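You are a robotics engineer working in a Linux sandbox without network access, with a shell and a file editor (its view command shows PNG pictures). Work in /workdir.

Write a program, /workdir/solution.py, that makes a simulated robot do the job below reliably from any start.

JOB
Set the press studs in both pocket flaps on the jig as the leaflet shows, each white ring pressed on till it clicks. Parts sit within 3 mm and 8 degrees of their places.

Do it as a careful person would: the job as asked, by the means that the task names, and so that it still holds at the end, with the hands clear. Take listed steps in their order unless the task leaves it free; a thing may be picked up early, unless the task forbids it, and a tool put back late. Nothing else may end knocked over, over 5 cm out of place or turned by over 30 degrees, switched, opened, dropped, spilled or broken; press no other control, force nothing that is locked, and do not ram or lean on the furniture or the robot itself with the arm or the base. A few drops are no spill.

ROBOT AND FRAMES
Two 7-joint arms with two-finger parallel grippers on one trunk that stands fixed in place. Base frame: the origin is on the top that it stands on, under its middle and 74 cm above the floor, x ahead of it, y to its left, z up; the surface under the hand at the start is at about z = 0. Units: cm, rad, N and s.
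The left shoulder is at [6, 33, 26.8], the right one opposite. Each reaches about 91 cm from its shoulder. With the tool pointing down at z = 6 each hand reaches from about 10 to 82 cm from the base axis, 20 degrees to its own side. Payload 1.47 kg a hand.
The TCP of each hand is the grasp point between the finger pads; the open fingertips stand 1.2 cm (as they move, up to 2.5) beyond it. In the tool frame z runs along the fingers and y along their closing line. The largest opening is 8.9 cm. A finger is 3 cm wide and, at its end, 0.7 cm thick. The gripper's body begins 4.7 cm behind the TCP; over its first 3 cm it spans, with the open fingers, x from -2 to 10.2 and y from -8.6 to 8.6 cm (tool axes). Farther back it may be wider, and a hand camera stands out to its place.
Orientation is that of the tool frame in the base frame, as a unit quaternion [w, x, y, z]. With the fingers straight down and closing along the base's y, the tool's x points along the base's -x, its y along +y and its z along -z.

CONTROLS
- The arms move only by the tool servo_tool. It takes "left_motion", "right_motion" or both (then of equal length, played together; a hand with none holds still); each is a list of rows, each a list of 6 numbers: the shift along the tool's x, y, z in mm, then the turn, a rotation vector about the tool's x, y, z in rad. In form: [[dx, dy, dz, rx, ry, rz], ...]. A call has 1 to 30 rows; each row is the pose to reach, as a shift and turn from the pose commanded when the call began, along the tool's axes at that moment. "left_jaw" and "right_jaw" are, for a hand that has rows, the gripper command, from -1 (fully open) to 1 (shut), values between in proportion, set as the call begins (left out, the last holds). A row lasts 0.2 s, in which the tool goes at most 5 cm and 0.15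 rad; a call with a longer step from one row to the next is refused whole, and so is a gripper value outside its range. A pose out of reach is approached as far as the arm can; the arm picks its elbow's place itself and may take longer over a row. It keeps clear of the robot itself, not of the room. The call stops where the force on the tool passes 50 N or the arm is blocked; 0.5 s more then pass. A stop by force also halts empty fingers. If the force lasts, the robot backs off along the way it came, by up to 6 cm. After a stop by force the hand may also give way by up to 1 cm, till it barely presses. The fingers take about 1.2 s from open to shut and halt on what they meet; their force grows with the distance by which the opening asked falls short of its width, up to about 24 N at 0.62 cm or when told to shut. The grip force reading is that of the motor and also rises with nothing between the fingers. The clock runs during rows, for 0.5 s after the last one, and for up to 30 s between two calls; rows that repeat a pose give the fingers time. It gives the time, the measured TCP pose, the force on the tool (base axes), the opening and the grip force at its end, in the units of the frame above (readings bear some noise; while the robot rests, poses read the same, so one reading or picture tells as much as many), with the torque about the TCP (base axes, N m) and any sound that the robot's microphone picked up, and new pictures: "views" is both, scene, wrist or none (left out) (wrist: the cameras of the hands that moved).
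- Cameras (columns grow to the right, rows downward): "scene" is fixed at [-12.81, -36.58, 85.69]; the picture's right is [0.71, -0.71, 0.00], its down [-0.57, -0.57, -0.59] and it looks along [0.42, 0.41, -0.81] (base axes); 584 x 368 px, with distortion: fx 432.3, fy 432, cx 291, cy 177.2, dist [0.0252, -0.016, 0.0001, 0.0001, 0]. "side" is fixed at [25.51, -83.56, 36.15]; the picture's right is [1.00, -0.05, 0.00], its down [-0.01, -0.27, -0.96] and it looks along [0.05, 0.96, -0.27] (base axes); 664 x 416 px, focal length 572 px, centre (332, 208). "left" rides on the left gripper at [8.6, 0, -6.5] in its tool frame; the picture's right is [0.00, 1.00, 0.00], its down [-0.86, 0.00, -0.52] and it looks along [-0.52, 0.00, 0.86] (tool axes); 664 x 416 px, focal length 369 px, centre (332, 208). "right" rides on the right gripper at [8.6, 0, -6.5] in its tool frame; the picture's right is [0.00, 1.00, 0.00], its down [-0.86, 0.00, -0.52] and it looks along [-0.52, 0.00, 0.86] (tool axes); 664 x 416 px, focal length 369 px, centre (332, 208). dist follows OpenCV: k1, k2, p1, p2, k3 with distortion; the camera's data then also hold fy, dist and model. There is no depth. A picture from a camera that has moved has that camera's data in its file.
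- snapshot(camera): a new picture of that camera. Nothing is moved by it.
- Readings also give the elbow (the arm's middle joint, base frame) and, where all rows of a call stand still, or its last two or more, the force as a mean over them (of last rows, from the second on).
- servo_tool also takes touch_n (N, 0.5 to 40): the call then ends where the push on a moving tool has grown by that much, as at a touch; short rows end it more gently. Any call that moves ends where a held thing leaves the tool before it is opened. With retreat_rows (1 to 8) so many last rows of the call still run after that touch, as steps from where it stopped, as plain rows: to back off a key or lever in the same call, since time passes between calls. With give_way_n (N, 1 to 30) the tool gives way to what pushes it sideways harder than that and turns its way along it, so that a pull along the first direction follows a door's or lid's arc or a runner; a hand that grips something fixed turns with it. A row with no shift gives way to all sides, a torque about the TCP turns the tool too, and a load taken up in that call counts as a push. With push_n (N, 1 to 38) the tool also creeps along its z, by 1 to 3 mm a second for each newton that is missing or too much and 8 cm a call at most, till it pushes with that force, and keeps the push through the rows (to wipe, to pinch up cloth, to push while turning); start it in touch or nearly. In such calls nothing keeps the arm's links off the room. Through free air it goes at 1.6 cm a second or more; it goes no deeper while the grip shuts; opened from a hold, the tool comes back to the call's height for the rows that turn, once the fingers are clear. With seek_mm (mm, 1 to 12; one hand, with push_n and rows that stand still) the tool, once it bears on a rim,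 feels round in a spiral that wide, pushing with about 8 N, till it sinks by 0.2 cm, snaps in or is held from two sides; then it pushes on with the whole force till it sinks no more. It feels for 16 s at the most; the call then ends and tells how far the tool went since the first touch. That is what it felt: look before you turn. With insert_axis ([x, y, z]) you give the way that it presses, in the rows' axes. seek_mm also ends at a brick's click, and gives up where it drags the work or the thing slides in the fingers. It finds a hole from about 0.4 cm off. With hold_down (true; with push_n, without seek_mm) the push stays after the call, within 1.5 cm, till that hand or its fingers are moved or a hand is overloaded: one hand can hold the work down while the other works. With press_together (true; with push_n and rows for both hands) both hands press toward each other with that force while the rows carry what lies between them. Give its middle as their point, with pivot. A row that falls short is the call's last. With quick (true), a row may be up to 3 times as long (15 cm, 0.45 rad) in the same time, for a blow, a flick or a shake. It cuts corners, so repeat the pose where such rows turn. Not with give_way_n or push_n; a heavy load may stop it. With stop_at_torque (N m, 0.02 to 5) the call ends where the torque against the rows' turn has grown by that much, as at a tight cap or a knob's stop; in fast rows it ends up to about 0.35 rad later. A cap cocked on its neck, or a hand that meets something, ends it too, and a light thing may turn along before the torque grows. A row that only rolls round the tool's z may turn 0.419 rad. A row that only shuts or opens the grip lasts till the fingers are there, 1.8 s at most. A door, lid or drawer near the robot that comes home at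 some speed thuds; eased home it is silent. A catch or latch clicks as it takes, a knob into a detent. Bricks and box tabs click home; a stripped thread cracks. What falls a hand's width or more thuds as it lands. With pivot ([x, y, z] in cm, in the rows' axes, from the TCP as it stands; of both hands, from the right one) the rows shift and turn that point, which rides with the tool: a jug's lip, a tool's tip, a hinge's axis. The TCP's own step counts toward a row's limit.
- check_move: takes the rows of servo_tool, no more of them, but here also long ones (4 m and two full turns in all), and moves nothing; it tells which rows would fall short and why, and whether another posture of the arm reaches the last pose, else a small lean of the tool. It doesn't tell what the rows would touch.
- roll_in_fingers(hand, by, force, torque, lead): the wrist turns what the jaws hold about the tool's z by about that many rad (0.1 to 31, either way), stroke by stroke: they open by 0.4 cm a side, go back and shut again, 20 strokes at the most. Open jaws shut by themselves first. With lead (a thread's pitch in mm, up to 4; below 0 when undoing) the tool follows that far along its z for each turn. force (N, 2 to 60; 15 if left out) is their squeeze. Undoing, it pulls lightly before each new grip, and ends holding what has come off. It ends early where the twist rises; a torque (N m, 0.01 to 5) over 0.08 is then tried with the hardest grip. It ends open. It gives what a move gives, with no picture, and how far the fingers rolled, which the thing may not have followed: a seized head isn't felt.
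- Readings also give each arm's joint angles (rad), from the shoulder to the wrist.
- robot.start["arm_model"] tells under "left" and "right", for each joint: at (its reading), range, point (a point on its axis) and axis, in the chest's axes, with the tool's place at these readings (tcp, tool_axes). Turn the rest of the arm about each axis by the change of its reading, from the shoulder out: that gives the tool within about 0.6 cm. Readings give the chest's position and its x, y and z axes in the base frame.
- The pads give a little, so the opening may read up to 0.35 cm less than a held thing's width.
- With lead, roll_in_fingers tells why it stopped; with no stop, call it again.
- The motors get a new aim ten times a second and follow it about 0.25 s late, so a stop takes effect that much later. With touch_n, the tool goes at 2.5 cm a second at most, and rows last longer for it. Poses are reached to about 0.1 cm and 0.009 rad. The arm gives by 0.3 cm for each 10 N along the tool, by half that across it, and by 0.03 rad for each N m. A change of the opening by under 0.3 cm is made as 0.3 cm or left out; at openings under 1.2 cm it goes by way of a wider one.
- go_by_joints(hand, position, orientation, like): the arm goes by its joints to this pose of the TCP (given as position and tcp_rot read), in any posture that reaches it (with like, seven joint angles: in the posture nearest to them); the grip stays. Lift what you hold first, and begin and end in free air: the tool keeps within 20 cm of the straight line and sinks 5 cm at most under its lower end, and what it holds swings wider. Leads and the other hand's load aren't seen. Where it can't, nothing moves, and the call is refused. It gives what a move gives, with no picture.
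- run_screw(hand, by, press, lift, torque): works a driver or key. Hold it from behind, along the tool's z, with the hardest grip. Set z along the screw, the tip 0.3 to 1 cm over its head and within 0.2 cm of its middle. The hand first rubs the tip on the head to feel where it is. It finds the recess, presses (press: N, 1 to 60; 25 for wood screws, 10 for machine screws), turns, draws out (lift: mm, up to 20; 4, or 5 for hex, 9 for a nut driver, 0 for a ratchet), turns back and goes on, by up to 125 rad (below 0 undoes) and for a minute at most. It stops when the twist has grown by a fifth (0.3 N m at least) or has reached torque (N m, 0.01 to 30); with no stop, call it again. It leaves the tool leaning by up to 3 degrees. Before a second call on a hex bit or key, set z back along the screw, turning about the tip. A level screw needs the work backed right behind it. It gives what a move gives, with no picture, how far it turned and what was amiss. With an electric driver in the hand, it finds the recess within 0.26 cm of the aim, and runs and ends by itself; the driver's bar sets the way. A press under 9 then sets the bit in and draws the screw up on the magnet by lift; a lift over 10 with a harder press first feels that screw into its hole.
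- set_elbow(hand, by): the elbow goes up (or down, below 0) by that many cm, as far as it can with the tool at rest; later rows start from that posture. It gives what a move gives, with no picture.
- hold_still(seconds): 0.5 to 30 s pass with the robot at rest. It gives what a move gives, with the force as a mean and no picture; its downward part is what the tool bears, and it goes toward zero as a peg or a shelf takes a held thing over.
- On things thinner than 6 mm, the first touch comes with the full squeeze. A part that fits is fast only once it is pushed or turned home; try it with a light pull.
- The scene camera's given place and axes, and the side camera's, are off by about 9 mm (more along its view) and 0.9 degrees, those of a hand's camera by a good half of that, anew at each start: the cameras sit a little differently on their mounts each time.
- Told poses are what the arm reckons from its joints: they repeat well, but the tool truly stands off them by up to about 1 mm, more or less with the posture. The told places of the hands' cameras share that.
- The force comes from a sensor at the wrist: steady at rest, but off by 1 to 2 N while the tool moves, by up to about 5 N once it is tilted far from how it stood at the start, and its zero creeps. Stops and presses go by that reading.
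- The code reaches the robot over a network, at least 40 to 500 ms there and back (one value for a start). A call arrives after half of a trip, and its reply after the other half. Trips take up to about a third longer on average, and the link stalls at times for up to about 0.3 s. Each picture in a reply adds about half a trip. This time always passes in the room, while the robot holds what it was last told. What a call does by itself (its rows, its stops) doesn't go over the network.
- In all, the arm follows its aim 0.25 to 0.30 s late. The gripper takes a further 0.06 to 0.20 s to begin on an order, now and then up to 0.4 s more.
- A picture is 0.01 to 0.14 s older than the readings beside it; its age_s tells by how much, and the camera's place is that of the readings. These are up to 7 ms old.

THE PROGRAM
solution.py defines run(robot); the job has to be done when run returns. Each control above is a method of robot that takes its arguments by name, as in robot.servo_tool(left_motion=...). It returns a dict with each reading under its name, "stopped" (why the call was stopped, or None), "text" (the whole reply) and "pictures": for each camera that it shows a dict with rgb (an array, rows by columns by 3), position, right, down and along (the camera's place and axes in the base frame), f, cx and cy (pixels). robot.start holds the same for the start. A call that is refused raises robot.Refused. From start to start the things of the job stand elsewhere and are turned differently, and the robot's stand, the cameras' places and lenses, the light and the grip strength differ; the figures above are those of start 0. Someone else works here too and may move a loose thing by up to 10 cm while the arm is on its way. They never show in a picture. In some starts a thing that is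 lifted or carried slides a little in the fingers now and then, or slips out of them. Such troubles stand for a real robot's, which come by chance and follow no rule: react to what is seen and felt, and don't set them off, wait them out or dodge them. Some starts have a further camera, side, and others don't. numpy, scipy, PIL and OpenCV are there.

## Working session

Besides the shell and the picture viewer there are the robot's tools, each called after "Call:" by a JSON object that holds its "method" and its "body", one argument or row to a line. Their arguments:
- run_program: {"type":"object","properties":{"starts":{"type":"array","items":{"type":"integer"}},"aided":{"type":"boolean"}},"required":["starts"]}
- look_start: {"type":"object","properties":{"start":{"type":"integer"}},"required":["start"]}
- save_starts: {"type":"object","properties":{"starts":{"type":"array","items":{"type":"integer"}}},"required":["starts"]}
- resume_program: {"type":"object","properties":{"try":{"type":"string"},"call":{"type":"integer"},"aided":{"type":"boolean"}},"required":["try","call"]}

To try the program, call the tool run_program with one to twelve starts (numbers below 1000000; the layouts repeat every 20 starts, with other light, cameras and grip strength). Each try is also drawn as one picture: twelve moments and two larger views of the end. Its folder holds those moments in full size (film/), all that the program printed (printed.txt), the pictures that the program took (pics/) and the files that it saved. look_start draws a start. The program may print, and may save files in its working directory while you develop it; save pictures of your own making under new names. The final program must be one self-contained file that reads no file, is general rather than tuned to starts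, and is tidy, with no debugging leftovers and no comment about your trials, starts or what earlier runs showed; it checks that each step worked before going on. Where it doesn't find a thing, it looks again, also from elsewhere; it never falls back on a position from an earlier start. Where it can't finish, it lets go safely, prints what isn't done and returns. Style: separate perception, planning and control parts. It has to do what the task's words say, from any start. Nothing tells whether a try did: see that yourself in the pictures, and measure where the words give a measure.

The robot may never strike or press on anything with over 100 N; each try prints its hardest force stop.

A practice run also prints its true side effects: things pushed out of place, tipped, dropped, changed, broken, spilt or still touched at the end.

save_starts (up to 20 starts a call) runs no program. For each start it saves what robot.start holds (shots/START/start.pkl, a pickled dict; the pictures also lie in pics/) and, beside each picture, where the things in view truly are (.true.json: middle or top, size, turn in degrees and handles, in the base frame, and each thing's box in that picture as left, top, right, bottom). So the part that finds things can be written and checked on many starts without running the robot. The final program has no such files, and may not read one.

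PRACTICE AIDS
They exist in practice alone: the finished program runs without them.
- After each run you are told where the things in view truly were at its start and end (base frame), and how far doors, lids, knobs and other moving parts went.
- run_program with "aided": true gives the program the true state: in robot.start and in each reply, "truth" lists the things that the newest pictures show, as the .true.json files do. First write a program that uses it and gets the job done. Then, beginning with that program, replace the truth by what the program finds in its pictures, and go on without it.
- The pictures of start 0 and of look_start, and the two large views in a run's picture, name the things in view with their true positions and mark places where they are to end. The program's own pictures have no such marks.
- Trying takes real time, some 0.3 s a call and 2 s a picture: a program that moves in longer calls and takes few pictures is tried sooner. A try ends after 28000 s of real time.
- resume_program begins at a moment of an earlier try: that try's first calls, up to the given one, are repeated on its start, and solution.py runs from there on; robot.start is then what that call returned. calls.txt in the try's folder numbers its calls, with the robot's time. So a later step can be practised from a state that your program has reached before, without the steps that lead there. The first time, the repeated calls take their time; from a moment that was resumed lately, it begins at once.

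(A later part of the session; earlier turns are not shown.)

```bash
cd /workdir; cat src/f_job.py
```

```text
# ======================================================================================================
# The job
# ======================================================================================================

MOST_IDLE_ROUNDS = 10
MOST_REGRASPS = 5
TOUCH, BUMP = 3.0, 5.0
SPOT_HEIGHT = {'cap': 1.15, 'ring': 1.3, 'flap': 2.4}
LOOK_OPENING = {'cap': 1.6, 'ring': 3.0, 'flap': 7.2}
LOOK_HEIGHT = {'cap': 8.0, 'ring': 7.5, 'flap': 11.0}
SEAT_TOLERANCE = {'cap': (0.2, 0.3, 0.17), 'ring': (0.25, 0.12, 0.1), 'flap': (0.3, 0.35, 0.07)}
SEAT_SLACK = {'cap': (0.2, 0.2, 0.1, 0.1, 0.1, 0), 'ring': (0.2, 0.2, 0.3, 0.1, 0.1, 0),
              'flap': (0.2, 0.2, 0.3, 0.05, 0.05, 0.05)}
HELD_SLACK = {'cap': (0.05, 0.05, 0.4, 0, 0.03, 0), 'ring': (0.1, 0.05, 0.4, 0, 0.05, 0),
              'flap': (0.1, 0.5, 0.3, 0.1, 0.03, 0.03)}


class Slot:
    """A place on the jig that is to take a cap, a flap or a ring."""

    def __init__(self, kind, x, y):
        self.kind, self.row = kind, x
        self.done, self.pressed = False, False
        self.local = make_pose((x - FLAP_HOLES * (kind == 'flap'), y, SEAT_HEIGHT[kind]))
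        side = '' if kind == 'flap' else ' left' if y > 0 else ' right'
        self.name = f"the {'far' if x == max(DIE_ROWS) else 'near'}{side} {kind}"


class Job:
    def __init__(self, robot):
        self.arms = {side: Arm(robot, side) for side in SIDES}
        self.arm = self.arms['right']
        self.jig = None
        self.caps = [Slot('cap', *die) for die in DIES]
        self.flaps = [Slot('flap', x, 0) for x in sorted(DIE_ROWS)]
        self.rings = [Slot('ring', *die) for die in DIES]
        self.slots = self.caps + self.flaps + self.rings
        self.loose = []
        self.jig_views = []
        self.vain_poses = []
        self.held, self.grasp = None, None

    # --- The course of the job ---

    def do(self):
        """Looks at the jig and works on its first empty slot, round after round while that brings progress."""
        most_done, idle_rounds = 0, 0
        while idle_rounds < MOST_IDLE_ROUNDS:
            try:
                self.free_hand()
                self.inspect_jig()
                empty = [slot for slot in self.slots if not slot.done]
                if not empty:
                    return
                self.work_on(empty[0])
            except Setback as setback:
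                print(f'Trying again: {setback}')
            done = sum(slot.done for slot in self.slots)
            most_done, idle_rounds = max(done, most_done), 0 if done > most_done else idle_rounds + 1

    def work_on(self, slot):
        if slot.kind == 'cap' and self.under_flap(slot):
            self.fetch('flap')
            self.put_down()
        elif slot.kind == 'ring' and self.ring_on_prong(slot):
            self.press_with_fingertips(slot)
        else:
            self.fetch(slot.kind)
            {'cap': self.seat_cap, 'flap': self.lay_flap, 'ring': self.set_ring}[slot.kind](slot)

    def withdraw(self):
        """Empties the hand, where it is if there is no better place, and lifts it clear."""
        with suppress(Setback):
            self.free_hand()
        with suppress(Setback):
            if self.held is not None:
                self.arm.feel(shifted(self.arm.aim, (0, 0, -self.arm.aim[2, 3])), TOUCH, 0.3)
                self.let_go()
            self.arm.rise(SURVEY_HEIGHT)

    # --- Getting about ---

    def seat(self, slot):
        return self.jig @ slot.local

    def seated(self, *kinds):
        return [Body(slot.kind, self.seat(slot)) for slot in self.slots if slot.done and slot.kind in kinds]

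    def others(self, thing):
        """The loose things that were last spotted, but for this one."""
        same = nearest([other for other in self.loose if other.kind == thing.kind], thing.position, 4)
        return [other for other in self.loose if other is not same]

    def site(self, without=None):
        return Site(self.jig, (self.loose if without is None else self.others(without)) + self.seated(*SPOTTERS))

    def travel(self, goal, opening=None):
        """Goes to a pose at a safe height. A wide turn is made over the jig, where there is room for it."""
        arm = self.arm
        arm.rise(CARRY_HEIGHT)
        rolls = [tool_roll(arm.side, tool) for tool in (arm.aim, goal)]
        if self.jig is not None and abs(rolls[1] - rolls[0]) > 1:
            path = arc_path(arm.side, arm.aim, goal, rolls[0])
            site, points = self.site(), gripper_points(arm.opening)
            if any(site.clearance(apply(path(share), points)) < 0.8 for share in np.linspace(0.1, 0.9, 17)):
                hub = np.r_[self.jig[:2, 3], max(arm.aim[2, 3], goal[2, 3]) + 2]
                for roll in np.clip(rolls, -EASY_ROLL, EASY_ROLL):
                    arm.move(tool_pose(hub, yaw_for_roll(arm.side, hub, roll)))
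        arm.move(goal, opening)

    def straighten_at(self, goal):
        """Goes to a pose high over the jig, and there back into the upright posture if the arm has left it."""
        arm = self.arm
        arm.rise(CARRY_HEIGHT)
        if arm.reaches(goal):
            self.travel(goal, LOOK_OPENING['cap'])
        if arm.twisted or distance(arm.aim[:3, 3], goal[:3, 3]) > 1:
            arm.rise(goal[2, 3])
            arm.move_by_joints(goal)

    def use(self, side):
        """Makes that arm the working one, with the other out of its way."""
        if side == self.arm.side:
            return
        self.travel(view_pose(self.arm.side, self.jig[:3, 3], SIDES[self.arm.side], 0, 22))
        self.arm.move_by_joints(park_pose(self.arm.side))
        self.arm = self.arms[side]
        self.arm.move_by_joints(view_pose(side, self.jig[:3, 3], SIDES[side], 0, 22))
        self.view_jig()

    # --- Looking at the jig ---

    @property
    def jig_known(self):
        return any(arm.calibrated for arm in self.arms.values())

    def find_jig(self):
        self.arms['left'].move_by_joints(park_pose('left'))
        self.arm.move_by_joints(survey_pose('right', BENCH_STATIONS[0], 0))
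        for *place, yaw in BENCH_STATIONS:
            station = survey_pose(self.arm.side, place, yaw)
            if self.arm.reaches(station):
                self.travel(station, LOOK_OPENING['cap'])
                view = self.arm.look()
                pose = spot_jig(view)
                if pose is not None:
                    return refind('jig', pose, [view], JIG_SLACK).pose
        raise Setback('the jig was not found')

    def fit_jig(self, views, from_afar):
        """The jig as the views show it. The second arm's camera is first lined up with the jig as it is known."""
        mount = None if self.arm.calibrated else self.arm.mount
        held_still = self.jig_known and not self.arm.calibrated
        bodies = [Body('jig', self.jig)] + self.seated('flap')
        if from_afar:
            bodies = bodies if held_still else [Body(body.kind, body.pose, JIG_SLACK) for body in bodies]
            fit(bodies, views, (40, 32, 24, 16, 10), mount)
        bodies = [Body(body.kind, body.pose, JIG_SLACK) for body in bodies]
        fit(bodies, views, (7, 4, 3, 2), mount)
        return bodies[0]

    def view_jig(self):
        """Takes views of the jig and updates its pose. An arm's first views also calibrate its camera."""
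        arm = self.arm
        if self.jig is None:
            self.jig = self.find_jig()
        for plan in [INSPECTION_VIEWS] * arm.calibrated + [CALIBRATION_VIEWS]:
            tools = [view_pose(arm.side, self.jig[:3, 3], yaw_of(self.jig) + SIDES[arm.side] * turn, beyond, height)
                     for turn, beyond, height in plan]
            if effort(arm.side, tools[-1], arm.aim) < effort(arm.side, tools[0], arm.aim):
                tools.reverse()
            self.straighten_at(tools[0])
            views = []
            for tool in tools:
                self.travel(tool, LOOK_OPENING['cap'])
                views.append(arm.look())
            jig = self.fit_jig(views, plan is CALIBRATION_VIEWS)
            if jig.support > 0.65:
                self.jig, arm.calibrated = jig.pose, True
                return views
        if not arm.calibrated:
            arm.mount[:] = 0
        if not self.jig_known:
            self.jig = None
        raise Setback('the jig was not seen clearly')

    def sits(self, slot, views):
        seat = self.seat(slot)
        thing = refind(slot.kind, seat, views, SEAT_SLACK[slot.kind])
        miss = pose_step(seat, thing.pose)
        sizes = np.hypot(*miss[:2]), abs(miss[2]), np.linalg.norm(miss[3:])
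        return thing.support > 0.55 and np.less(sizes, SEAT_TOLERANCE[slot.kind]).all()

    def prong(self, ring_slot, views):
        """The prong that stands through the flap there, or None."""
        cap = self.caps[self.rings.index(ring_slot)]
        prong = refind('prong', self.seat(cap), views, (0.15, 0.15, 0, 0, 0, 0), 5)
        return prong if prong.support > 0.5 and distance(prong.position, self.seat(cap)[:3, 3]) < 0.3 else None

    def inspect_jig(self):
        """Updates which slots are filled. A pressed ring counts if it clicked or sits fully down; it hides its cap."""
        views = self.view_jig()
        for ring in self.rings:
            ring.done = ring.done or (ring.pressed and self.sits(ring, views))
        for flap in self.flaps:
            studs = [(cap, ring) for cap, ring in zip(self.caps, self.rings) if cap.row == flap.row]
            flap.done = self.sits(flap, views) and (
                flap.done or all(ring.done or self.prong(ring, views) for _, ring in studs))
            for cap, ring in studs:
                cap.done = ring.done or flap.done or self.sits(cap, views)
        self.jig_views = views

    def under_flap(self, slot):
        die = apply(self.seat(slot), circle(CAP_RADIUS, 0))
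        return any((view.sample(view.channels['red'], view.project(die)) > FLAP_RED).mean() > 0.15
                   for view in self.jig_views)

    def ring_on_prong(self, slot):
        seat = self.seat(slot)
        ring = refind('ring', shifted(seat, (0, 0, 0.2)), self.jig_views, SEAT_SLACK['ring'], 8)
        miss = pose_step(seat, ring.pose)
        return ring.support > 0.7 and np.hypot(*miss[:2]) < 0.2 and miss[2] < 0.6 and tilt_of(ring.pose) < 0.25

    # --- Finding and taking loose things ---

    def screened(self, view, kind, z=np.inf):
        """The view without the seated things of a kind, and without what on the jig may hide a stud at that height."""
        solids = [solid for body in self.seated(kind) for solid in body.solids]
        if kind != 'flap' and z < DIE_TOP - 0.1:
            solids += [solid for body in [Body('jig', self.jig)] + self.seated('flap') for solid in body.solids]
        return view.hiding(solids, 3 if kind == 'flap' else 0)

    def spot_loose(self, view):
        """The loose things in a view, each at the height of what it seems to lie on."""
        site, things = Site(self.jig, self.seated('flap')), []
        for kind, spotter in SPOTTERS.items():
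            for thing in spotter(self.screened(view, kind), SPOT_HEIGHT[kind]):
                pixel, grounds = view.project(thing.position), np.arange(4.2, -0.05, -0.1)
                points = np.array([view.at_height(pixel, z) for z in grounds + thing.underside])
                lying = points[np.argmax(grounds < site.height(points) + 0.05)]
                if kind != 'flap' or lying[2] > thing.position[2]:
                    thing.pose[:3, 3] = lying
                if site.may_hold(thing.position) and nearest(self.seated(kind), thing.position, 1) is None:
                    things.append(thing)
        return things

    def search(self, kind):
        """Yields loose things of a kind from one station after the other, the nearest to the jig first."""
        for x, y, yaw in JIG_STATIONS:
            station = survey_pose(self.arm.side, apply(self.jig, (x, y, 0)), yaw)
            if self.arm.reaches(station):
                self.travel(station, LOOK_OPENING['cap'])
                self.loose = self.spot_loose(self.arm.look())
                yield from sorted((thing for thing in self.loose if thing.kind == kind), key=lambda thing: (
                    distance(thing.position, self.jig[:3, 3]) + 100 * overreach(self.arm.side, thing.position)))

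    def look_closely(self, rough):
        """Measures a spotted thing from two directions, or from four if it is tilted or unclear; or None."""
        arm, kind, place = self.arm, rough.kind, rough.position
        views, spots, thing = [], [], None
        while len(views) < 4 and (thing is None or thing.support < 0.75 or not is_level(thing)):
            tools = plan_looks(self.site(), arm.side, arm.aim, place, LOOK_HEIGHT[kind], LOOK_OPENING[kind], views)
            tool = next((tool for tool in tools if arm.reaches(tool)), None)
            if tool is None and len(views) < 2:
                raise OutOfReach(f'the camera cannot get near a {kind}')
            if tool is None:
                break
            self.travel(tool, LOOK_OPENING[kind])
            view = arm.look()
            seen = SPOTTERS[kind](self.screened(view, kind), place[2])
            spots.append(nearest(seen, place, 6 if kind == 'flap' else 2.5) or rough)
            views.append(self.screened(view, kind, place[2]))
            if len(views) > 1:
                thing = measure(spots, views) or measure(spots[-2:], views[-2:]) or thing
        return thing

    def fetch(self, kind):
        """Ends with a thing of that kind ready in the hand. One that is held amiss is put down and taken anew."""
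        tried = []
        for rough in self.search(kind):
            if nearest(tried, rough.position, 1) is None:
                tried.append(rough)
                for _ in range(MOST_REGRASPS):
                    if not self.take(rough):
                        break
                    if is_ready(self.held) and not self.grasp.snatch:
                        return
                    rough = self.put_down()
        raise Setback(f'no {kind} could be taken')

    def take(self, rough):
        """Picks a spotted thing up with whichever arm can; tells whether it is in the hand."""
        for side in sides_for(rough.position):
            self.use(side)
            with suppress(OutOfReach):
                thing = self.look_closely(rough)
                return thing is not None and self.take_measured(thing)
        return False

    def untried(self, tool):
        """Whether the fingers have not been at about that pose in vain before."""
        steps = [pose_step(tool, other) for other in self.vain_poses]
        return all(np.linalg.norm(step[:3]) > 0.5 or np.linalg.norm(step[3:]) > 0.25 for step in steps)

    def take_measured(self, thing):
        arm, site = self.arm, self.site(without=thing)
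        grasps = [grasp for grasp in plan_grasps(site, arm.side, arm.aim, thing) if self.untried(grasp.tool)]
        for grasp in grasps:
            if arm.reaches(at_least(grasp.tool, self.above(thing)), grasp.tool):
                return self.pick(thing, grasp)
        if grasps:
            raise OutOfReach(f'the fingers cannot get to a {thing.kind}')
        if thing.kind != 'flap':
            self.shove(thing, site)
        return False

    def shove(self, stud, site):
        """Pushes a stud that leaves the fingers no room toward open ground, where it has to be looked for anew."""
        arm = self.arm
        for start, end in plan_shoves(site, arm.side, arm.aim, stud):
            if self.untried(start) and arm.reaches(at_least(start, CARRY_HEIGHT), start, end):
                self.vain_poses.append(start)
                self.travel(at_least(start, CARRY_HEIGHT), 0)
                if self.reach_down(start):
                    arm.feel(end, BUMP, 0.2)
                raise Setback(f'a {stud.kind} had to be pushed free')

    def reach_down(self, tool):
        """Lowers the empty fingers to a pose; tells whether they got there."""
        return not self.arm.feel(tool, BUMP, 0.4) or self.arm.pose[2, 3] < tool[2, 3] + 0.2

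    @staticmethod
    def above(thing):
        return max(CARRY_HEIGHT, thing.position[2] + 7)

    def pick(self, thing, grasp):
        """Takes a last look, then grips and lifts. Tells whether the thing was still there."""
        arm = self.arm
        self.travel(at_least(grasp.tool, self.above(thing)), grasp.opening)
        view = self.screened(arm.look(), thing.kind, thing.position[2])
        again = refind(thing.kind, thing.pose, [view], (0.1, 0.1, 0.03, 0, 0, 0))
        if again.support < 0.5:
            return False
        tool = shifted(grasp.tool, (again.position - thing.position) * [1, 1, 0])
        self.vain_poses.append(tool)
        if not self.reach_down(tool):
            raise Setback(f'the fingers met something beside the {thing.kind}')
        arm.set_fingers(grasp.squeeze)
        self.held, self.grasp = Body(thing.kind, np.linalg.solve(arm.pose, again.pose)), grasp
        self.held.pose[1, 3] = 0
        if thing.kind != 'flap' and is_ready(self.held):
            self.held.pose = tool_pose(self.held.position, 0)
        self.loose = self.others(thing)
        self.check_hold()
        self.vain_poses.clear()
        arm.rise(self.above(thing))
        self.check_hold()
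        return True

    def holding(self):
        return self.held is not None and self.grasp.holds(self.arm.opening)

    def check_hold(self):
        if not self.holding():
            raise Setback(f'the {self.held.kind} is not in the fingers')

    def let_go(self):
        self.arm.set_fingers(max(self.grasp.width, self.arm.opening) + 0.9)
        self.held = None
        self.arm.rise(CARRY_HEIGHT)

    def put_down(self):
        """Sets the held thing on a free place, a flap on free rails; returns it as it should lie there."""
        arm, kind, grip = self.arm, self.held.kind, self.held.pose
        if kind == 'flap':
            homes = [self.jig @ make_pose((x, y, 2.42)) for x, y in FLAP_RAILS]
            others = [thing for thing in self.loose if thing.kind == 'flap']
            tools = [tool_for(home, grip) for home in homes if nearest(others, home[:3, 3], 10) is None]
        else:
            tools = plan_set_downs(self.site(), arm.side, arm.aim, self.held, self.grasp.width + 0.9)
        for tool in tools:
            if arm.reaches(at_least(tool, CARRY_HEIGHT), tool):
                self.travel(at_least(tool, CARRY_HEIGHT))
                arm.move(shifted(tool, (0, 0, 1)))
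                arm.feel(tool, TOUCH)
                self.let_go()
                if abs(lean_of(tool)) > 0.4:
                    self.straighten_at(view_pose(arm.side, self.jig[:3, 3], yaw_of(tool), 0, 15))
                thing = Body(kind, level_pose(apply(tool, grip[:3, 3])))
                thing.pose[2, 3] = Site(self.jig).height(thing.position)[0] + thing.underside
                return thing
        raise Setback(f'there is no place to put the {kind} down')

    def free_hand(self):
        if self.holding():
            self.put_down()
        elif self.held is not None:
            self.let_go()

    # --- Putting things in their slots ---

    def carry_over(self, slot, yaw):
        """Brings the held thing over its slot and measures how it now sits in the fingers; returns that view."""
        arm, seat = self.arm, self.seat(slot)
        tool = tool_pose(seat[:3, 3], yaw) @ make_pose(-self.held.pose[:3, 3])
        self.travel(at_least(tool, CARRY_HEIGHT))
        self.check_hold()
        view = arm.look()
        thing = refind(slot.kind, view.tool @ self.held.pose, [view], HELD_SLACK[slot.kind], 12)
        if thing.support < 0.4:
            raise Setback(f'the {slot.kind} is not seen in the fingers as it was taken')
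        self.held.pose = np.linalg.solve(view.tool, thing.pose)
        return view

    def lower_to(self, tool, start, beyond):
        """Lowers from so far above that pose till a touch; returns how high above the pose the tool ends."""
        self.arm.move(shifted(tool, (0, 0, start)))
        self.arm.feel(shifted(tool, (0, 0, -beyond)), TOUCH)
        return self.arm.pose[2, 3] - tool[2, 3]

    def level_tool(self, position):
        """The tool, turned as it is, with the held thing at that position."""
        return tool_pose(position, yaw_of(self.arm.aim)) @ make_pose(-self.held.pose[:3, 3])

    def seat_cap(self, slot):
        seat = self.seat(slot)[:3, 3]
        self.carry_over(slot, easy_yaw(self.arm.side, seat, yaw_of(self.jig)))
        self.lower_to(self.level_tool(seat), 0.8, 0.4)
        self.let_go()

    def lay_flap(self, slot):
        seat = self.seat(slot)
        self.carry_over(slot, yaw_of(tool_for(seat, self.held.pose)))
        self.lower_to(tool_for(seat, self.held.pose), 1.6, 0.1)
        self.let_go()

    def set_ring(self, slot):
        arm, seat = self.arm, self.seat(slot)[:3, 3]
        yaw = easy_yaw(arm.side, seat, yaw_of(arm.aim))
        for _ in range(3):
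            view = self.carry_over(slot, yaw)
            prong = self.prong(slot, [view.hiding(Body('ring', view.tool @ self.held.pose).solids)])
            if prong is None:
                raise Setback('the prong is not seen under the ring')
            tool = self.level_tool((*prong.position[:2], seat[2]))
            if self.lower_to(tool, 1.4, 0.2) < 0.6:
                slot.pressed, slot.done = True, arm.press(20, 30)
                self.let_go()
                return
        raise Setback('the ring does not go over the prong')

    def press_with_fingertips(self, slot):
        arm, top = self.arm, self.seat(slot)[:3, 3] + [0, 0, RING_HALF]
        tool = pinch(top, easy_yaw(arm.side, top, yaw_of(arm.aim)), 0, 0, 0, 0)
        self.travel(at_least(tool, CARRY_HEIGHT), 0)
        self.lower_to(tool, 1.2, 0.3)
        slot.pressed, slot.done = True, arm.press(25, 36)
        arm.rise(CARRY_HEIGHT)


def run(robot):
    job = Job(robot)
    try:
        job.do()
    finally:
        job.withdraw()
    missing = [slot.name for slot in job.slots if not slot.done]
    print('Not done: ' + ', '.join(missing) if missing else 'All four press studs are set.')
```

```bash
cd /workdir; cat dev/build.sh; cat dev/dbg.py; cat dev/x_drop.py; cat dev/ok.py; cat dev/ev.sh; cat dev/sub.py; ls runs | tail -30
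```

```text
#!/bin/bash
# build.sh final | build.sh [caps flaps rings [seed]]  (numbers of injected drops)
cd /workdir; cat src/[a-f]_*.py > solution.py
[ "$1" != final ] && { cat dev/dbg.py; echo "_DROPS = dict(cap=${1:-0}, flap=${2:-0}, ring=${3:-0}); _SEED = ${4:-0}"; } >> solution.py
python3 -B -c "import solution" && wc -l solution.py


# ---- development tracing ----
import pickle as _pk, traceback as _tb
np.set_printoptions(precision=2, suppress=True, linewidth=200)
_LOG, _TR, _ST = [], [], dict(depth=0, calls=0, clock=0, truth=None, tag='', job=None)
def _t(*a): _TR.append('%3d %5.0f ' % (_ST['calls'], _ST['clock']) + ' ' * _ST['depth'] + ' '.join(map(str, a)))
def _f(x):
    if isinstance(x, Body): return '<%s %s yaw %.0f tilt %.1f sup %.2f>' % (x.kind, x.position, np.degrees(yaw_of(x.pose)), np.degrees(tilt_of(x.pose)), x.support)
    if isinstance(x, Slot): return x.name
    if isinstance(x, Grasp): return '<%s %s open %.1f cost %.1f>' % ('SNATCH' if x.snatch else 'grasp', _f(x.tool), x.opening, x.cost)
    if isinstance(x, View): return 'v%d' % x.index
    if isinstance(x, np.ndarray) and x.shape == (4, 4): return '%s y%.0f l%.0f' % (x[:3, 3], np.degrees(yaw_of(x)), np.degrees(lean_of(x)) if x[2, 2] < 0.5 else 0)
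    if isinstance(x, (list, tuple)): return '[' + ' '.join(_f(e) for e in x[:6]) + ']'
    if isinstance(x, float): return '%.2f' % x
    return str(x)
def _trace(owner, name, quiet=False):
    fn = owner[name] if isinstance(owner, dict) else getattr(owner, name)
    def w(*a, **k):
        args = ' '.join(_f(x) for x in a if not isinstance(x, (Job, Arm, Site)))
        if not quiet: _t(name, args); _ST['depth'] += 1; old = _ST['tag']; _ST['tag'] = name
        try:
            r = fn(*a, **k)
        except Exception as e:
            _t('!!', name, repr(e)); raise
        finally:
            if not quiet: _ST['depth'] -= 1; _ST['tag'] = old
        if quiet: _t(name, args, '->', _f(r))
        elif r is not None: _t(' ->', _f(r))
        if name == 'inspect_jig': _t(' state', ''.join(s.kind[0] if s.done else '-' for s in a[0].slots), 'jig', _f(a[0].jig), 'mount', (a[0].arm.mount * [1, 1, 1, 100, 100, 100]))
        if name in ('carry_over', 'pick') and a[0].held is not None: _t(' grip', a[0].held.position, 'axis', a[0].held.pose[:3, 2])
        return r
    if isinstance(owner, dict): owner[name] = w
    else: setattr(owner, name, w)
for _n in 'work_on withdraw use find_jig inspect_jig look_closely fetch take shove pick put_down carry_over lower_to press_with_fingertips let_go'.split(): _trace(Job, _n)
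_trace(Job, 'spot_loose', True)
_fit0 = fit
def refind(kind, pose, views, slack, reach=6, _r=refind):
    b = _r(kind, pose, views, slack, reach)
    if b.support > 0.25 or _ST['tag'] != 'inspect_jig': _t('refind', _f(views), _f(b), 'step', pose_step(pose, b.pose))
    _LOG[views[-1].index].setdefault('bodies', []).append((b.kind, b.pose, b.support))
    return b
def fit(bodies, views, reaches, mount=None):
    _fit0(bodies, views, reaches, mount)
    if bodies[0].kind == 'jig' and len(views) > 1: _t('fit', _f(views), _f(bodies))
def _look(self, _l=Arm.look):
    v = _l(self); v.index = len(_LOG); r = _ST['snap']
    _LOG.append(dict(picture=dict(r['pictures'][self.side]), tool=v.tool, opening=self.opening, side=self.side, truth=r.get('truth'), tag=_ST['tag'], mount=self.mount, call=_ST['calls']))
    if r.get('truth') and _ST['tag'] in ('carry_over', 'pick'):
        T = [t for t in r['truth'] if t['name'].split()[-1] in ('cap', 'ring', 'flap') and distance(t['centre'], v.tool[:3, 3]) < 2.5]
        _t('truth', [(t['name'].split()[-1], t['centre'], t['tilt'], apply(np.linalg.inv(v.tool), np.array(t['centre']) - [0, 0, .45 * t['name'].endswith('cap')])) for t in T if t['centre'][2] > 4.4 or _ST['tag'] == 'pick'])
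    for t in r.get('truth') or []:
        if t['name'].split()[-1] in ('cap', 'ring', 'flap') and t['tilt'] > 4 and _ST['tag'] in ('look_closely', 'fetch') and (key := (t['name'], *np.round(t['centre']))) not in _ST.setdefault('seen', set()):
            _ST['seen'].add(key); _t('TILTED', t['name'].split()[-1], t['centre'], t['tilt'])
    return v
Arm.look = _look
def _inject(fn, k):
    job = _ST['job']; h = 'left' if 'left_motion' in k else 'right'; rows = k[h + '_motion']
    if job.held is None or len(k) > 1 or len(rows) < 5 or _ST['tag'] not in ('pick', 'carry_over') or not _DROPS.get(job.held.kind): return fn(**k)
    if _ST['rng'].random() > (0.2 if _ST['tag'] == 'pick' else 0.55): return fn(**k)
    i = int(_ST['rng'].integers(2, len(rows) - 1)); P = [make_pose(np.array(r[:3]) / 10, r[3:]) for r in rows]
    if _SEED >= 100:
        over = [j for j in range(2, len(rows) - 1) if 1 < distance(P[j][:3, 3], P[-1][:3, 3]) and np.abs((job.arm.aim @ P[j])[:2, 3] - job.jig[:2, 3]).max() < 8]
        if not over or _ST['tag'] == 'pick': return fn(**k)
        i = int(_ST['rng'].choice(over))
    _DROPS[job.held.kind] -= 1
    fn(**{h + '_motion': rows[:i]}); _ST['calls'] += 1
    rest = [pose_step(P[i - 1], p) * [10, 10, 10, 1, 1, 1] for p in P[i:i + 4]]
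    r = dict(fn(**{h + '_motion': [x.tolist() for x in rest], h + '_jaw': 1 - 2 * (job.grasp.width + 0.7) / FULL_OPENING}))
    r['stopped'] = 'DROP ' + job.held.kind; r[h + '_opening'] = 0.0
    return r
def _init(self, robot, _i=Job.__init__):
    _i(self, robot); _ST['job'] = self; _ST['rng'] = np.random.default_rng(int(abs(robot.start['pictures']['scene']['position'][0]) * 1000) + _SEED)
Job.__init__ = _init
class _Proxy:
    def __init__(s, r): s._r = r; s.start = r.start; s.Refused = r.Refused
    def __getattr__(s, n):
        fn = getattr(s._r, n)
        def w(**k):
            _ST['calls'] += 1
            try: r = _inject(fn, k) if n == 'servo_tool' else fn(**k)
            except s._r.Refused as e:
                _t('REFUSED', n, str(e)[:200]); raise
            if n == 'snapshot': _ST['snap'] = r
            elif n == 'check_move':
                if 'every row' not in r['text']: _t('check:', r['text'][:150].replace('\n', ' '))
            else:
                _ST['clock'] = r['clock']; h = k.get('hand') or ('left' if 'left_motion' in k else 'right')
                _ST.setdefault('joints', []).append((_ST['calls'], h, r[h + '_position'], r[h + '_elbow'], r[h + '_joint angles']))
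                if r['stopped'] or r.get('heard') or 'push_n' in k or n != 'servo_tool' or len(k[h + '_motion']) == 1:
                    _t(n, h, r[h + '_position'], 'F', r[h + '_contact_force'], 'w', r[h + '_opening'], r[h + '_grasp_force'], 'el', r[h + '_elbow'], np.round(r[h + '_joint angles'], 1) if n != 'servo_tool' else '', str(r['stopped'])[:110], r.get('heard') or '')
            return r
        return w
_run0 = run
def run(robot):
    try: _run0(_Proxy(robot))
    except Exception: _t(_tb.format_exc()); raise
    finally:
        open('trace.txt', 'w').write('\n'.join(_TR) + '\n'); _pk.dump(dict(views=_LOG, joints=_ST.get('joints')), open('log.pkl', 'wb'))

def _run0(robot):
    job = Job(robot); rng = _ST['rng']; job.inspect_jig()
    todo = [s for s in job.slots]; last = [s for s in todo if s.kind == _KIND][-1]
    for _ in range(25):
        s = next(s for s in job.slots if not s.done)
        if s is last: break
        try: job.free_hand(); job.work_on(s); job.inspect_jig()
        except Setback as e: job.free_hand(); job.inspect_jig()
    for trial in range(_N + 1):
        ev = []; c0 = _ST['calls']
        for r in range(8):
            try:
                job.free_hand()
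                if r or trial: job.inspect_jig()
                job.fetch(_KIND); break
            except Setback as e: ev.append(str(e).split(': ')[-1][:28])
        else: print('STUCK', ev); break
        print(trial, 'calls', c0, _ST['calls'], ev)
        if trial == _N: break
        try:
            job.use('right') if job.arm.side != 'right' and False else None
            p = apply(job.jig, (*rng.uniform(-7, 7, 2), 9.5))
            job.travel(tool_pose(p, easy_yaw(job.arm.side, p, rng.uniform(-2, 0)), rng.uniform(0.3, 0.8)))
            job.let_go(); job.straighten_at(view_pose(job.arm.side, job.jig[:3, 3], -1, 0, 15))
        except Setback as e: print('harness', e)
    job.withdraw()
# summary of runs: python3 dev/ok.py PREFIX
import sys,glob,re,collections
for d in sorted(glob.glob('/workdir/runs/%s*'%sys.argv[1]),key=lambda d:(d.split('/')[-1][:3],int(d.split('start')[-1].split('_')[0]))):
    try: T=open(d+'/trace.txt').read().splitlines()
    except: continue
    ev=[]
    for l in T:
        w=l.split()
        if len(w)>3 and w[2]=='!!' and w[3] in('work_on','inspect_jig'): ev.append(w[0]+':'+re.sub(r"stopped in row \d+ \(\w+ hand\): ",'',l.split('Setback(')[-1])[1:30].rstrip("')"))
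        if 'TILTED' in l: ev.append(' '.join(w[:1]+w[3:]))
        if 'REFUSED' in l or 'Traceback' in l: ev.append(l[:80])
    c=collections.Counter(l.split()[2] for l in T if len(l.split())>2)
    print(d.split('/')[-1],T[-1].split()[:2],'work',c['work_on'],'look',c['look_closely'],'pick',c['pick'],'put',c['put_down'],'joint',c['go_by_joints'],'tip',c['press_with_fingertips'],*ev,sep=' ')
#!/bin/bash
awk -v a=$2 -v b=$3 '$1>=a && $1<=b' /workdir/runs/$1/trace.txt | grep "TILTED\|shove <\|pick <\|servo_tool.*stopped\|!! fetch\|put_down\|use left\|check:\|-> False" | sed -e 's/ el \[[^]]*\]//' -e 's/stopped in row \([0-9]*\) ([a-z]* hand): the force on the tool changed.*/TOUCH r\1/' -e 's/  */ /g' | uniq | cut -c1-${4:-150}
def sub(p,a,b):
    p='/workdir/'+p
    s=open(p).read(); assert s.count(a)==1,(p,a,s.count(a)); open(p,'w').write(s.replace(a,b))
A,B,C,D,E_,F='src/a_head.py','src/b_model.py','src/c_perception.py','src/d_planning.py','src/e_control.py','src/f_job.py'
def between(F,a,b,new):
    p='/workdir/'+F; s=open(p).read(); i=s.index(a); j=s.index(b,i); open(p,'w').write(s[:i]+new+s[j:])
015_start7
016_start14
016_start20
016_start22
016_start23
016_start32
016_start39
017_start20
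017_start22
017_start23
017_start32
018_start21
018_start24
018_start27
018_start29
018_start30
018_start31
019_start22
020_start22
021_start21
021_start24
021_start29
021_start30
022_start22
022_start27
022_start32
023_start22
023_start24
023_start31
023_start35
```

```bash
cd /workdir; cp -r src bak/src_0230; dev/build.sh
```

```text
1608 solution.py
```

Call:
{"method": "run_program", "body": {
  "starts": [40,41,42,43,44,45,46,47,48,49]
}}

```text
start 40: the program ran to its end; ended at 510 s after 348 calls; force stops 0; side effects: none; picture: runs/024_start40/film.png
truly, at the start (base frame, cm): sewn pocket flap middle [37.2, 14.5, 2.4], turned -87.0 degrees; sewn pocket flap middle [37.2, -23.5, 2.4], turned -93.0 degrees; stud cap middle [19.3, 22.8, 1.6], turned 38.0 degrees; stud cap middle [11.2, -12.9, 0.7], turned 34.0 degrees; stud cap middle [26.7, 17.0, 2.4], turned -90.0 degrees; stud cap middle [43.7, 13.9, 1.6], turned 101.0 degrees; stud ring middle [20.7, -20.0, 1.9], turned -90.0 degrees; stud ring middle [20.7, -26.0, 1.9], turned -90.0 degrees; stud ring middle [26.7, -20.0, 1.9], turned -90.0 degrees; stud ring middle [26.7, -26.0, 1.9], turned -90.0 degrees; press stud leaflet middle [58.9, -5.2, 13.3], turned -91.0 degrees; press stud board middle [31.2, -4.5, 1.2], turned -90.0 degrees; stud jig middle [26.2, -4.5, 2.5], turned -90.0 degrees
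truly, at the end (base frame, cm): sewn pocket flap middle [30.6, -4.5, 3.8], turned -90.0 degrees; sewn pocket flap middle [22.2, -4.5, 3.8], turned -90.0 degrees; stud cap middle [21.0, -7.8, 4.0], turned 170.0 degrees; stud cap middle [21.0, -1.3, 4.0], turned 74.0 degrees; stud cap middle [29.4, -1.3, 4.0], turned -49.0 degrees; stud cap middle [29.4, -7.7, 4.0], turned 147.0 degrees; stud ring middle [29.4, -7.7, 4.3], turned -87.0 degrees; stud ring middle [21.0, -7.8, 4.3], turned -87.0 degrees; stud ring middle [29.4, -1.3, 4.3], turned -87.0 degrees; stud ring middle [21.0, -1.3, 4.3], turned -90.0 degrees; stud jig middle [26.2, -4.5, 2.5], turned -90.0 degrees; press stud board middle [31.2, -4.5, 1.2], turned -90.0 degrees; press stud leaflet middle [58.9, -5.2, 13.3], turned -91.0 degrees
Trying again: the cap is not in the fingers
All four press studs are set.

start 41: the program ran to its end; ended at 459 s after 310 calls; force stops 0; side effects: none; picture: runs/024_start41/film.png
truly, at the start (base frame, cm): sewn pocket flap middle [37.2, 14.5, 2.4], turned -87.0 degrees; sewn pocket flap middle [37.2, -23.5, 2.4], turned -93.0 degrees; stud cap middle [23.3, 14.8, 1.6], turned -80.0 degrees; stud cap middle [11.7, 8.9, 0.7], turned 110.0 degrees; stud cap middle [29.5, 12.4, 1.6], turned -6.0 degrees; stud cap middle [43.0, -5.5, 1.6], turned 173.0 degrees; stud ring middle [20.7, -20.0, 1.9], turned -90.0 degrees; stud ring middle [20.7, -26.0, 1.9], turned -90.0 degrees; stud ring middle [26.7, -20.0, 1.9], turned -90.0 degrees; stud ring middle [26.7, -26.0, 1.9], turned -90.0 degrees; press stud leaflet middle [58.7, -4.5, 13.3], turned -90.0 degrees; stud jig middle [26.2, -4.5, 2.5], turned -90.0 degrees; press stud board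 middle [31.2, -4.5, 1.2], turned -90.0 degrees
truly, at the end (base frame, cm): sewn pocket flap middle [22.2, -4.5, 3.8], turned -90.0 degrees; sewn pocket flap middle [30.7, -4.4, 3.8], turned -90.0 degrees; stud cap middle [21.0, -1.3, 4.0], turned -42.0 degrees; stud cap middle [21.1, -7.7, 4.0], turned -168.0 degrees; stud cap middle [29.4, -7.6, 4.0], turned 28.0 degrees; stud cap middle [29.4, -1.2, 4.0], turned -117.0 degrees; stud ring middle [21.0, -1.3, 4.3], turned -93.0 degrees; stud ring middle [21.1, -7.7, 4.3], turned -90.0 degrees; stud ring middle [29.4, -1.2, 4.3], turned -87.0 degrees; stud ring middle [29.4, -7.6, 4.3], turned -87.0 degrees; stud jig middle [26.2, -4.5, 2.5], turned -90.0 degrees; press stud board middle [31.2, -4.5, 1.2], turned -90.0 degrees; press stud leaflet middle [58.7, -4.5, 13.3], turned -90.0 degrees
All four press studs are set.

start 42: the program ran to its end; ended at 429 s after 297 calls; force stops 0; side effects: none; picture: runs/024_start42/film.png
truly, at the start (base frame, cm): sewn pocket flap middle [42.2, 19.5, 2.4], turned -87.0 degrees; sewn pocket flap middle [42.2, -18.5, 2.4], turned -93.0 degrees; stud cap middle [18.5, -0.7, 0.7], turned -18.0 degrees; stud cap middle [28.6, 27.6, 1.6], turned -31.0 degrees; stud cap middle [49.3, 17.0, 1.6], turned 178.0 degrees; stud cap middle [49.3, 10.3, 1.6], turned 168.0 degrees; stud ring middle [25.7, -15.0, 1.9], turned -90.0 degrees; stud ring middle [25.7, -21.0, 1.9], turned -90.0 degrees; stud ring middle [31.7, -15.0, 1.9], turned -90.0 degrees; stud ring middle [31.7, -21.0, 1.9], turned -90.0 degrees; press stud board middle [36.2, 0.5, 1.2], turned -90.0 degrees; stud jig middle [31.2, 0.5, 2.5], turned -90.0 degrees; press stud leaflet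 middle [63.5, 1.5, 13.3], turned -90.0 degrees
truly, at the end (base frame, cm): sewn pocket flap middle [35.7, 0.6, 3.8], turned -90.0 degrees; sewn pocket flap middle [27.3, 0.5, 3.8], turned -90.0 degrees; stud cap middle [26.1, 3.7, 4.0], turned 141.0 degrees; stud cap middle [26.1, -2.7, 4.0], turned 9.0 degrees; stud cap middle [34.4, -2.6, 4.0], turned -130.0 degrees; stud cap middle [34.4, 3.8, 4.0], turned -133.0 degrees; stud ring middle [34.4, -2.6, 4.3], turned -90.0 degrees; stud ring middle [26.1, -2.7, 4.3], turned -93.0 degrees; stud ring middle [34.4, 3.8, 4.3], turned -87.0 degrees; stud ring middle [26.1, 3.7, 4.3], turned -93.0 degrees; stud jig middle [31.2, 0.5, 2.5], turned -90.0 degrees; press stud board middle [36.2, 0.5, 1.2], turned -90.0 degrees; press stud leaflet middle [63.5, 1.5, 13.3], turned -90.0 degrees
All four press studs are set.

start 43: the program ran to its end; ended at 576 s after 348 calls; force stops 0; side effects: none; picture: runs/024_start43/film.png
truly, at the start (base frame, cm): sewn pocket flap middle [37.2, 14.5, 2.4], turned -87.0 degrees; sewn pocket flap middle [37.2, -23.5, 2.4], turned -93.0 degrees; stud cap middle [17.7, 16.0, 1.6], turned -172.0 degrees; stud cap middle [25.0, 17.5, 1.6], turned 23.0 degrees; stud cap middle [43.6, -6.1, 1.6], turned -19.0 degrees; stud cap middle [38.8, 1.9, 1.6], turned 1.0 degrees; stud ring middle [20.7, -20.0, 1.9], turned -90.0 degrees; stud ring middle [20.7, -26.0, 1.9], turned -90.0 degrees; stud ring middle [26.7, -20.0, 1.9], turned -90.0 degrees; stud ring middle [26.7, -26.0, 1.9], turned -90.0 degrees; press stud leaflet middle [59.1, -3.1, 13.3], turned -90.0 degrees; press stud board middle [31.2, -4.5, 1.2], turned -90.0 degrees; stud jig middle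 [26.2, -4.5, 2.5], turned -90.0 degrees
truly, at the end (base frame, cm): sewn pocket flap middle [22.2, -4.6, 3.8], turned -89.0 degrees; sewn pocket flap middle [30.7, -4.6, 3.8], turned -90.0 degrees; stud cap middle [21.1, -7.8, 4.0], turned 9.0 degrees; stud cap middle [21.0, -1.4, 4.0], turned -161.0 degrees; stud cap middle [29.5, -7.7, 4.0], turned 44.0 degrees; stud cap middle [29.5, -1.4, 4.0], turned 62.0 degrees; stud ring middle [21.0, -1.4, 4.3], turned -95.0 degrees; stud ring middle [21.1, -7.8, 4.3], turned -87.0 degrees; stud ring middle [29.5, -1.4, 4.3], turned -88.0 degrees; stud ring middle [29.5, -7.7, 4.3], turned -90.0 degrees; stud jig middle [26.2, -4.5, 2.5], turned -90.0 degrees; press stud board middle [31.2, -4.5, 1.2], turned -90.0 degrees; press stud leaflet middle [59.1, -3.1, 13.3], turned -90.0 degrees
Trying again: the cap is not in the fingers
All four press studs are set.

start 44: the program ran to its end; ended at 608 s after 357 calls; force stops 0; side effects: none; picture: runs/024_start44/film.png
truly, at the start (base frame, cm): sewn pocket flap middle [42.2, 14.5, 2.4], turned -87.0 degrees; sewn pocket flap middle [42.2, -23.5, 2.4], turned -93.0 degrees; stud cap middle [25.4, 23.8, 1.6], turned -54.0 degrees; stud cap middle [19.3, 17.8, 1.0], turned 156.0 degrees; stud cap middle [50.7, 14.2, 1.6], turned 30.0 degrees; stud cap middle [32.5, 15.8, 2.0], turned 32.0 degrees; stud ring middle [25.7, -20.0, 1.9], turned -90.0 degrees; stud ring middle [25.7, -26.0, 1.9], turned -90.0 degrees; stud ring middle [31.7, -20.0, 1.9], turned -90.0 degrees; stud ring middle [31.7, -26.0, 1.9], turned -90.0 degrees; press stud leaflet middle [63.7, -3.7, 13.3], turned -91.0 degrees; press stud board middle [36.2, -4.5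, 1.2], turned -90.0 degrees; stud jig middle [31.2, -4.5, 2.5], turned -90.0 degrees
truly, at the end (base frame, cm): sewn pocket flap middle [27.2, -4.5, 3.8], turned -90.0 degrees; sewn pocket flap middle [35.6, -4.4, 3.8], turned -90.0 degrees; stud cap middle [25.9, -7.7, 4.0], turned -16.0 degrees; stud cap middle [26.0, -1.3, 4.0], turned 3.0 degrees; stud cap middle [34.4, -7.6, 4.0], turned 69.0 degrees; stud cap middle [34.4, -1.3, 4.0], turned 120.0 degrees; stud ring middle [34.4, -7.6, 4.3], turned -88.0 degrees; stud ring middle [25.9, -7.7, 4.3], turned -87.0 degrees; stud ring middle [34.4, -1.3, 4.3], turned -92.0 degrees; stud ring middle [26.0, -1.3, 4.3], turned -90.0 degrees; stud jig middle [31.2, -4.5, 2.5], turned -90.0 degrees; press stud board middle [36.2, -4.5, 1.2], turned -90.0 degrees; press stud leaflet middle [63.7, -3.7, 13.3], turned -91.0 degrees
All four press studs are set.

start 45: the program ran to its end; ended at 584 s after 348 calls; force stops 0; side effects: none; picture: runs/024_start45/film.png
truly, at the start (base frame, cm): sewn pocket flap middle [42.2, 9.5, 2.4], turned -87.0 degrees; sewn pocket flap middle [42.2, -28.5, 2.4], turned -93.0 degrees; stud cap middle [16.5, 13.7, 0.7], turned 118.0 degrees; stud cap middle [21.3, -25.9, 1.6], turned 101.0 degrees; stud cap middle [49.1, 1.1, 1.6], turned 167.0 degrees; stud cap middle [46.3, -15.8, 1.6], turned 68.0 degrees; stud ring middle [25.7, -25.0, 1.9], turned -90.0 degrees; stud ring middle [25.7, -31.0, 1.9], turned -90.0 degrees; stud ring middle [31.7, -25.0, 1.9], turned -90.0 degrees; stud ring middle [31.7, -31.0, 1.9], turned -90.0 degrees; press stud leaflet middle [63.8, -8.7, 13.3], turned -89.0 degrees; press stud board middle [36.2, -9.5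, 1.2], turned -90.0 degrees; stud jig middle [31.2, -9.5, 2.5], turned -90.0 degrees
truly, at the end (base frame, cm): sewn pocket flap middle [35.7, -9.5, 3.8], turned -90.0 degrees; sewn pocket flap middle [27.3, -9.6, 3.8], turned -90.0 degrees; stud cap middle [26.0, -12.8, 4.0], turned 141.0 degrees; stud cap middle [34.5, -12.7, 4.0], turned -90.0 degrees; stud cap middle [34.4, -6.3, 4.0], turned -133.0 degrees; stud cap middle [26.1, -6.3, 4.0], turned 149.0 degrees; stud ring middle [34.5, -12.7, 4.3], turned -92.0 degrees; stud ring middle [26.0, -12.8, 4.3], turned -92.0 degrees; stud ring middle [34.4, -6.3, 4.3], turned -90.0 degrees; stud ring middle [26.1, -6.3, 4.3], turned -87.0 degrees; stud jig middle [31.2, -9.5, 2.5], turned -90.0 degrees; press stud board middle [36.2, -9.5, 1.2], turned -90.0 degrees; press stud leaflet middle [63.8, -8.7, 13.3], turned -89.0 degrees
Trying again: the cap is not in the fingers
All four press studs are set.

start 46: the program ran to its end; ended at 545 s after 322 calls; force stops 0; side effects: none; picture: runs/024_start46/film.png
truly, at the start (base frame, cm): sewn pocket flap middle [37.2, 19.5, 2.4], turned -87.0 degrees; sewn pocket flap middle [37.2, -18.5, 2.4], turned -93.0 degrees; stud cap middle [17.1, 21.7, 1.6], turned 28.0 degrees; stud cap middle [13.4, 5.0, 0.7], turned 40.0 degrees; stud cap middle [28.6, 20.8, 1.6], turned 140.0 degrees; stud cap middle [44.8, 6.1, 1.6], turned 151.0 degrees; stud ring middle [20.7, -15.0, 1.9], turned -90.0 degrees; stud ring middle [20.7, -21.0, 1.9], turned -90.0 degrees; stud ring middle [26.7, -15.0, 1.9], turned -90.0 degrees; stud ring middle [26.7, -21.0, 1.9], turned -90.0 degrees; press stud leaflet middle [58.6, -0.2, 13.3], turned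 -90.0 degrees; press stud board middle [31.2, 0.5, 1.2], turned -90.0 degrees; stud jig middle [26.2, 0.5, 2.5], turned -90.0 degrees
truly, at the end (base frame, cm): sewn pocket flap middle [30.6, 0.6, 3.8], turned -90.0 degrees; sewn pocket flap middle [22.2, 0.5, 3.8], turned -89.0 degrees; stud cap middle [21.1, -2.7, 4.0], turned -109.0 degrees; stud cap middle [29.4, -2.6, 4.0], turned -171.0 degrees; stud cap middle [21.0, 3.7, 4.0], turned -121.0 degrees; stud cap middle [29.4, 3.8, 4.0], turned -148.0 degrees; stud ring middle [29.4, -2.6, 4.3], turned -90.0 degrees; stud ring middle [21.1, -2.7, 4.3], turned -90.0 degrees; stud ring middle [29.4, 3.8, 4.3], turned -88.0 degrees; stud ring middle [21.0, 3.7, 4.3], turned -93.0 degrees; stud jig middle [26.2, 0.5, 2.5], turned -90.0 degrees; press stud board middle [31.2, 0.5, 1.2], turned -90.0 degrees; press stud leaflet middle [58.6, -0.2, 13.3], turned -90.0 degrees
All four press studs are set.

start 47: the program ran to its end; ended at 563 s after 321 calls; force stops 0; side effects: none; picture: runs/024_start47/film.png
truly, at the start (base frame, cm): sewn pocket flap middle [42.2, 19.5, 2.4], turned -87.0 degrees; sewn pocket flap middle [42.2, -18.5, 2.4], turned -93.0 degrees; stud cap middle [16.1, 10.9, 0.7], turned 63.0 degrees; stud cap middle [31.1, 24.2, 1.6], turned -145.0 degrees; stud cap middle [43.3, 9.8, 1.6], turned -74.0 degrees; stud cap middle [32.1, 20.2, 1.9], turned -92.0 degrees; stud ring middle [25.7, -15.0, 1.9], turned -90.0 degrees; stud ring middle [25.7, -21.0, 1.9], turned -90.0 degrees; stud ring middle [31.7, -15.0, 1.9], turned -90.0 degrees; stud ring middle [31.7, -21.0, 1.9], turned -90.0 degrees; stud jig middle [31.2, 0.5, 2.5], turned -90.0 degrees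; press stud board middle [36.2, 0.5, 1.2], turned -90.0 degrees; press stud leaflet middle [63.7, 0.5, 13.3], turned -90.0 degrees
truly, at the end (base frame, cm): sewn pocket flap middle [35.6, 0.6, 3.8], turned -90.0 degrees; sewn pocket flap middle [27.3, 0.5, 3.8], turned -90.0 degrees; stud cap middle [26.0, -2.6, 4.0], turned 91.0 degrees; stud cap middle [26.1, 3.8, 4.0], turned 74.0 degrees; stud cap middle [34.4, 3.7, 4.0], turned -15.0 degrees; stud cap middle [34.4, -2.7, 4.0], turned 21.0 degrees; stud ring middle [34.4, -2.7, 4.3], turned -90.0 degrees; stud ring middle [26.0, -2.6, 4.3], turned -93.0 degrees; stud ring middle [34.4, 3.7, 4.3], turned -87.0 degrees; stud ring middle [26.1, 3.8, 4.3], turned -94.0 degrees; stud jig middle [31.2, 0.5, 2.5], turned -90.0 degrees; press stud board middle [36.2, 0.5, 1.2], turned -90.0 degrees; press stud leaflet middle [63.7, 0.5, 13.3], turned -90.0 degrees
All four press studs are set.

start 48: the program ran to its end; ended at 577 s after 341 calls; force stops 0; side effects: none; picture: runs/024_start48/film.png
truly, at the start (base frame, cm): sewn pocket flap middle [37.2, 9.5, 2.4], turned -87.0 degrees; sewn pocket flap middle [37.2, -28.5, 2.4], turned -93.0 degrees; stud cap middle [24.2, 10.3, 1.6], turned -81.0 degrees; stud cap middle [13.3, 14.8, 0.5], turned 174.0 degrees; stud cap middle [40.0, -0.7, 1.6], turned 66.0 degrees; stud cap middle [28.2, -20.8, 1.6], turned -39.0 degrees; stud ring middle [20.7, -25.0, 1.9], turned -90.0 degrees; stud ring middle [20.7, -31.0, 1.9], turned -90.0 degrees; stud ring middle [26.7, -25.0, 1.9], turned -90.0 degrees; stud ring middle [26.7, -31.0, 1.9], turned -90.0 degrees; press stud leaflet middle [59.0, -9.8, 13.3], turned -91.0 degrees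; press stud board middle [31.2, -9.5, 1.2], turned -90.0 degrees; stud jig middle [26.2, -9.5, 2.5], turned -90.0 degrees
truly, at the end (base frame, cm): sewn pocket flap middle [22.2, -9.6, 3.8], turned -90.0 degrees; sewn pocket flap middle [30.7, -9.5, 3.8], turned -90.0 degrees; stud cap middle [21.0, -6.4, 4.0], turned -1.0 degrees; stud cap middle [21.0, -12.8, 4.0], turned 111.0 degrees; stud cap middle [29.5, -12.7, 4.0], turned 114.0 degrees; stud cap middle [29.5, -6.3, 4.0], turned 35.0 degrees; stud ring middle [21.0, -6.4, 4.3], turned -92.0 degrees; stud ring middle [21.0, -12.8, 4.3], turned -90.0 degrees; stud ring middle [29.5, -6.3, 4.3], turned -90.0 degrees; stud ring middle [29.5, -12.7, 4.3], turned -88.0 degrees; stud jig middle [26.2, -9.5, 2.5], turned -90.0 degrees; press stud board middle [31.2, -9.5, 1.2], turned -90.0 degrees; press stud leaflet middle [59.0, -9.8, 13.3], turned -91.0 degrees
All four press studs are set.

start 49: the program ran to its end; ended at 849 s after 443 calls; force stops 0; side effects: none; picture: runs/024_start49/film.png
truly, at the start (base frame, cm): sewn pocket flap middle [42.2, 9.5, 2.4], turned -87.0 degrees; sewn pocket flap middle [42.2, -28.5, 2.4], turned -93.0 degrees; stud cap middle [19.2, 16.7, 1.0], turned 154.0 degrees; stud cap middle [16.5, -15.0, 0.7], turned 130.0 degrees; stud cap middle [44.5, -2.3, 1.6], turned 98.0 degrees; stud cap middle [46.0, -17.8, 1.6], turned 83.0 degrees; stud ring middle [25.7, -25.0, 1.9], turned -90.0 degrees; stud ring middle [25.7, -31.0, 1.9], turned -90.0 degrees; stud ring middle [31.7, -25.0, 1.9], turned -90.0 degrees; stud ring middle [31.7, -31.0, 1.9], turned -90.0 degrees; press stud leaflet middle [63.6, -8.2, 13.3], turned -90.0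 degrees; press stud board middle [36.2, -9.5, 1.2], turned -90.0 degrees; stud jig middle [31.2, -9.5, 2.5], turned -90.0 degrees
truly, at the end (base frame, cm): sewn pocket flap middle [35.7, -9.4, 3.8], turned -90.0 degrees; sewn pocket flap middle [27.2, -9.4, 3.8], turned -90.0 degrees; stud cap middle [19.2, 16.7, 1.0], turned 154.0 degrees; stud cap middle [34.4, -12.6, 4.0], turned 162.0 degrees; stud cap middle [26.0, -12.7, 4.0], turned 160.0 degrees; stud cap middle [46.0, -17.8, 1.6], turned 83.0 degrees; stud ring middle [25.7, -25.0, 1.9], turned -90.0 degrees; stud ring middle [25.7, -31.0, 1.9], turned -90.0 degrees; stud ring middle [33.7, 2.0, 1.3], turned -6.0 degrees; stud ring middle [31.7, -31.0, 1.9], turned -90.0 degrees; stud jig middle [31.2, -9.5, 2.5], turned -90.0 degrees; press stud board middle [36.2, -9.5, 1.2], turned -90.0 degrees; press stud leaflet middle [63.6, -8.2, 13.3], turned -90.0 degrees
Trying again: the prong is not seen under the ring
Trying again: the prong is not seen under the ring
Trying again: the prong is not seen under the ring
Trying again: the prong is not seen under the ring
Trying again: the prong is not seen under the ring
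Trying again: the prong is not seen under the ring
Trying again: the prong is not seen under the ring
Trying again: the prong is not seen under the ring
Trying again: the prong is not seen under the ring
Trying again: the prong is not seen under the ring
Not done: the far left ring, the far right ring, the near left ring, the near right ring
```

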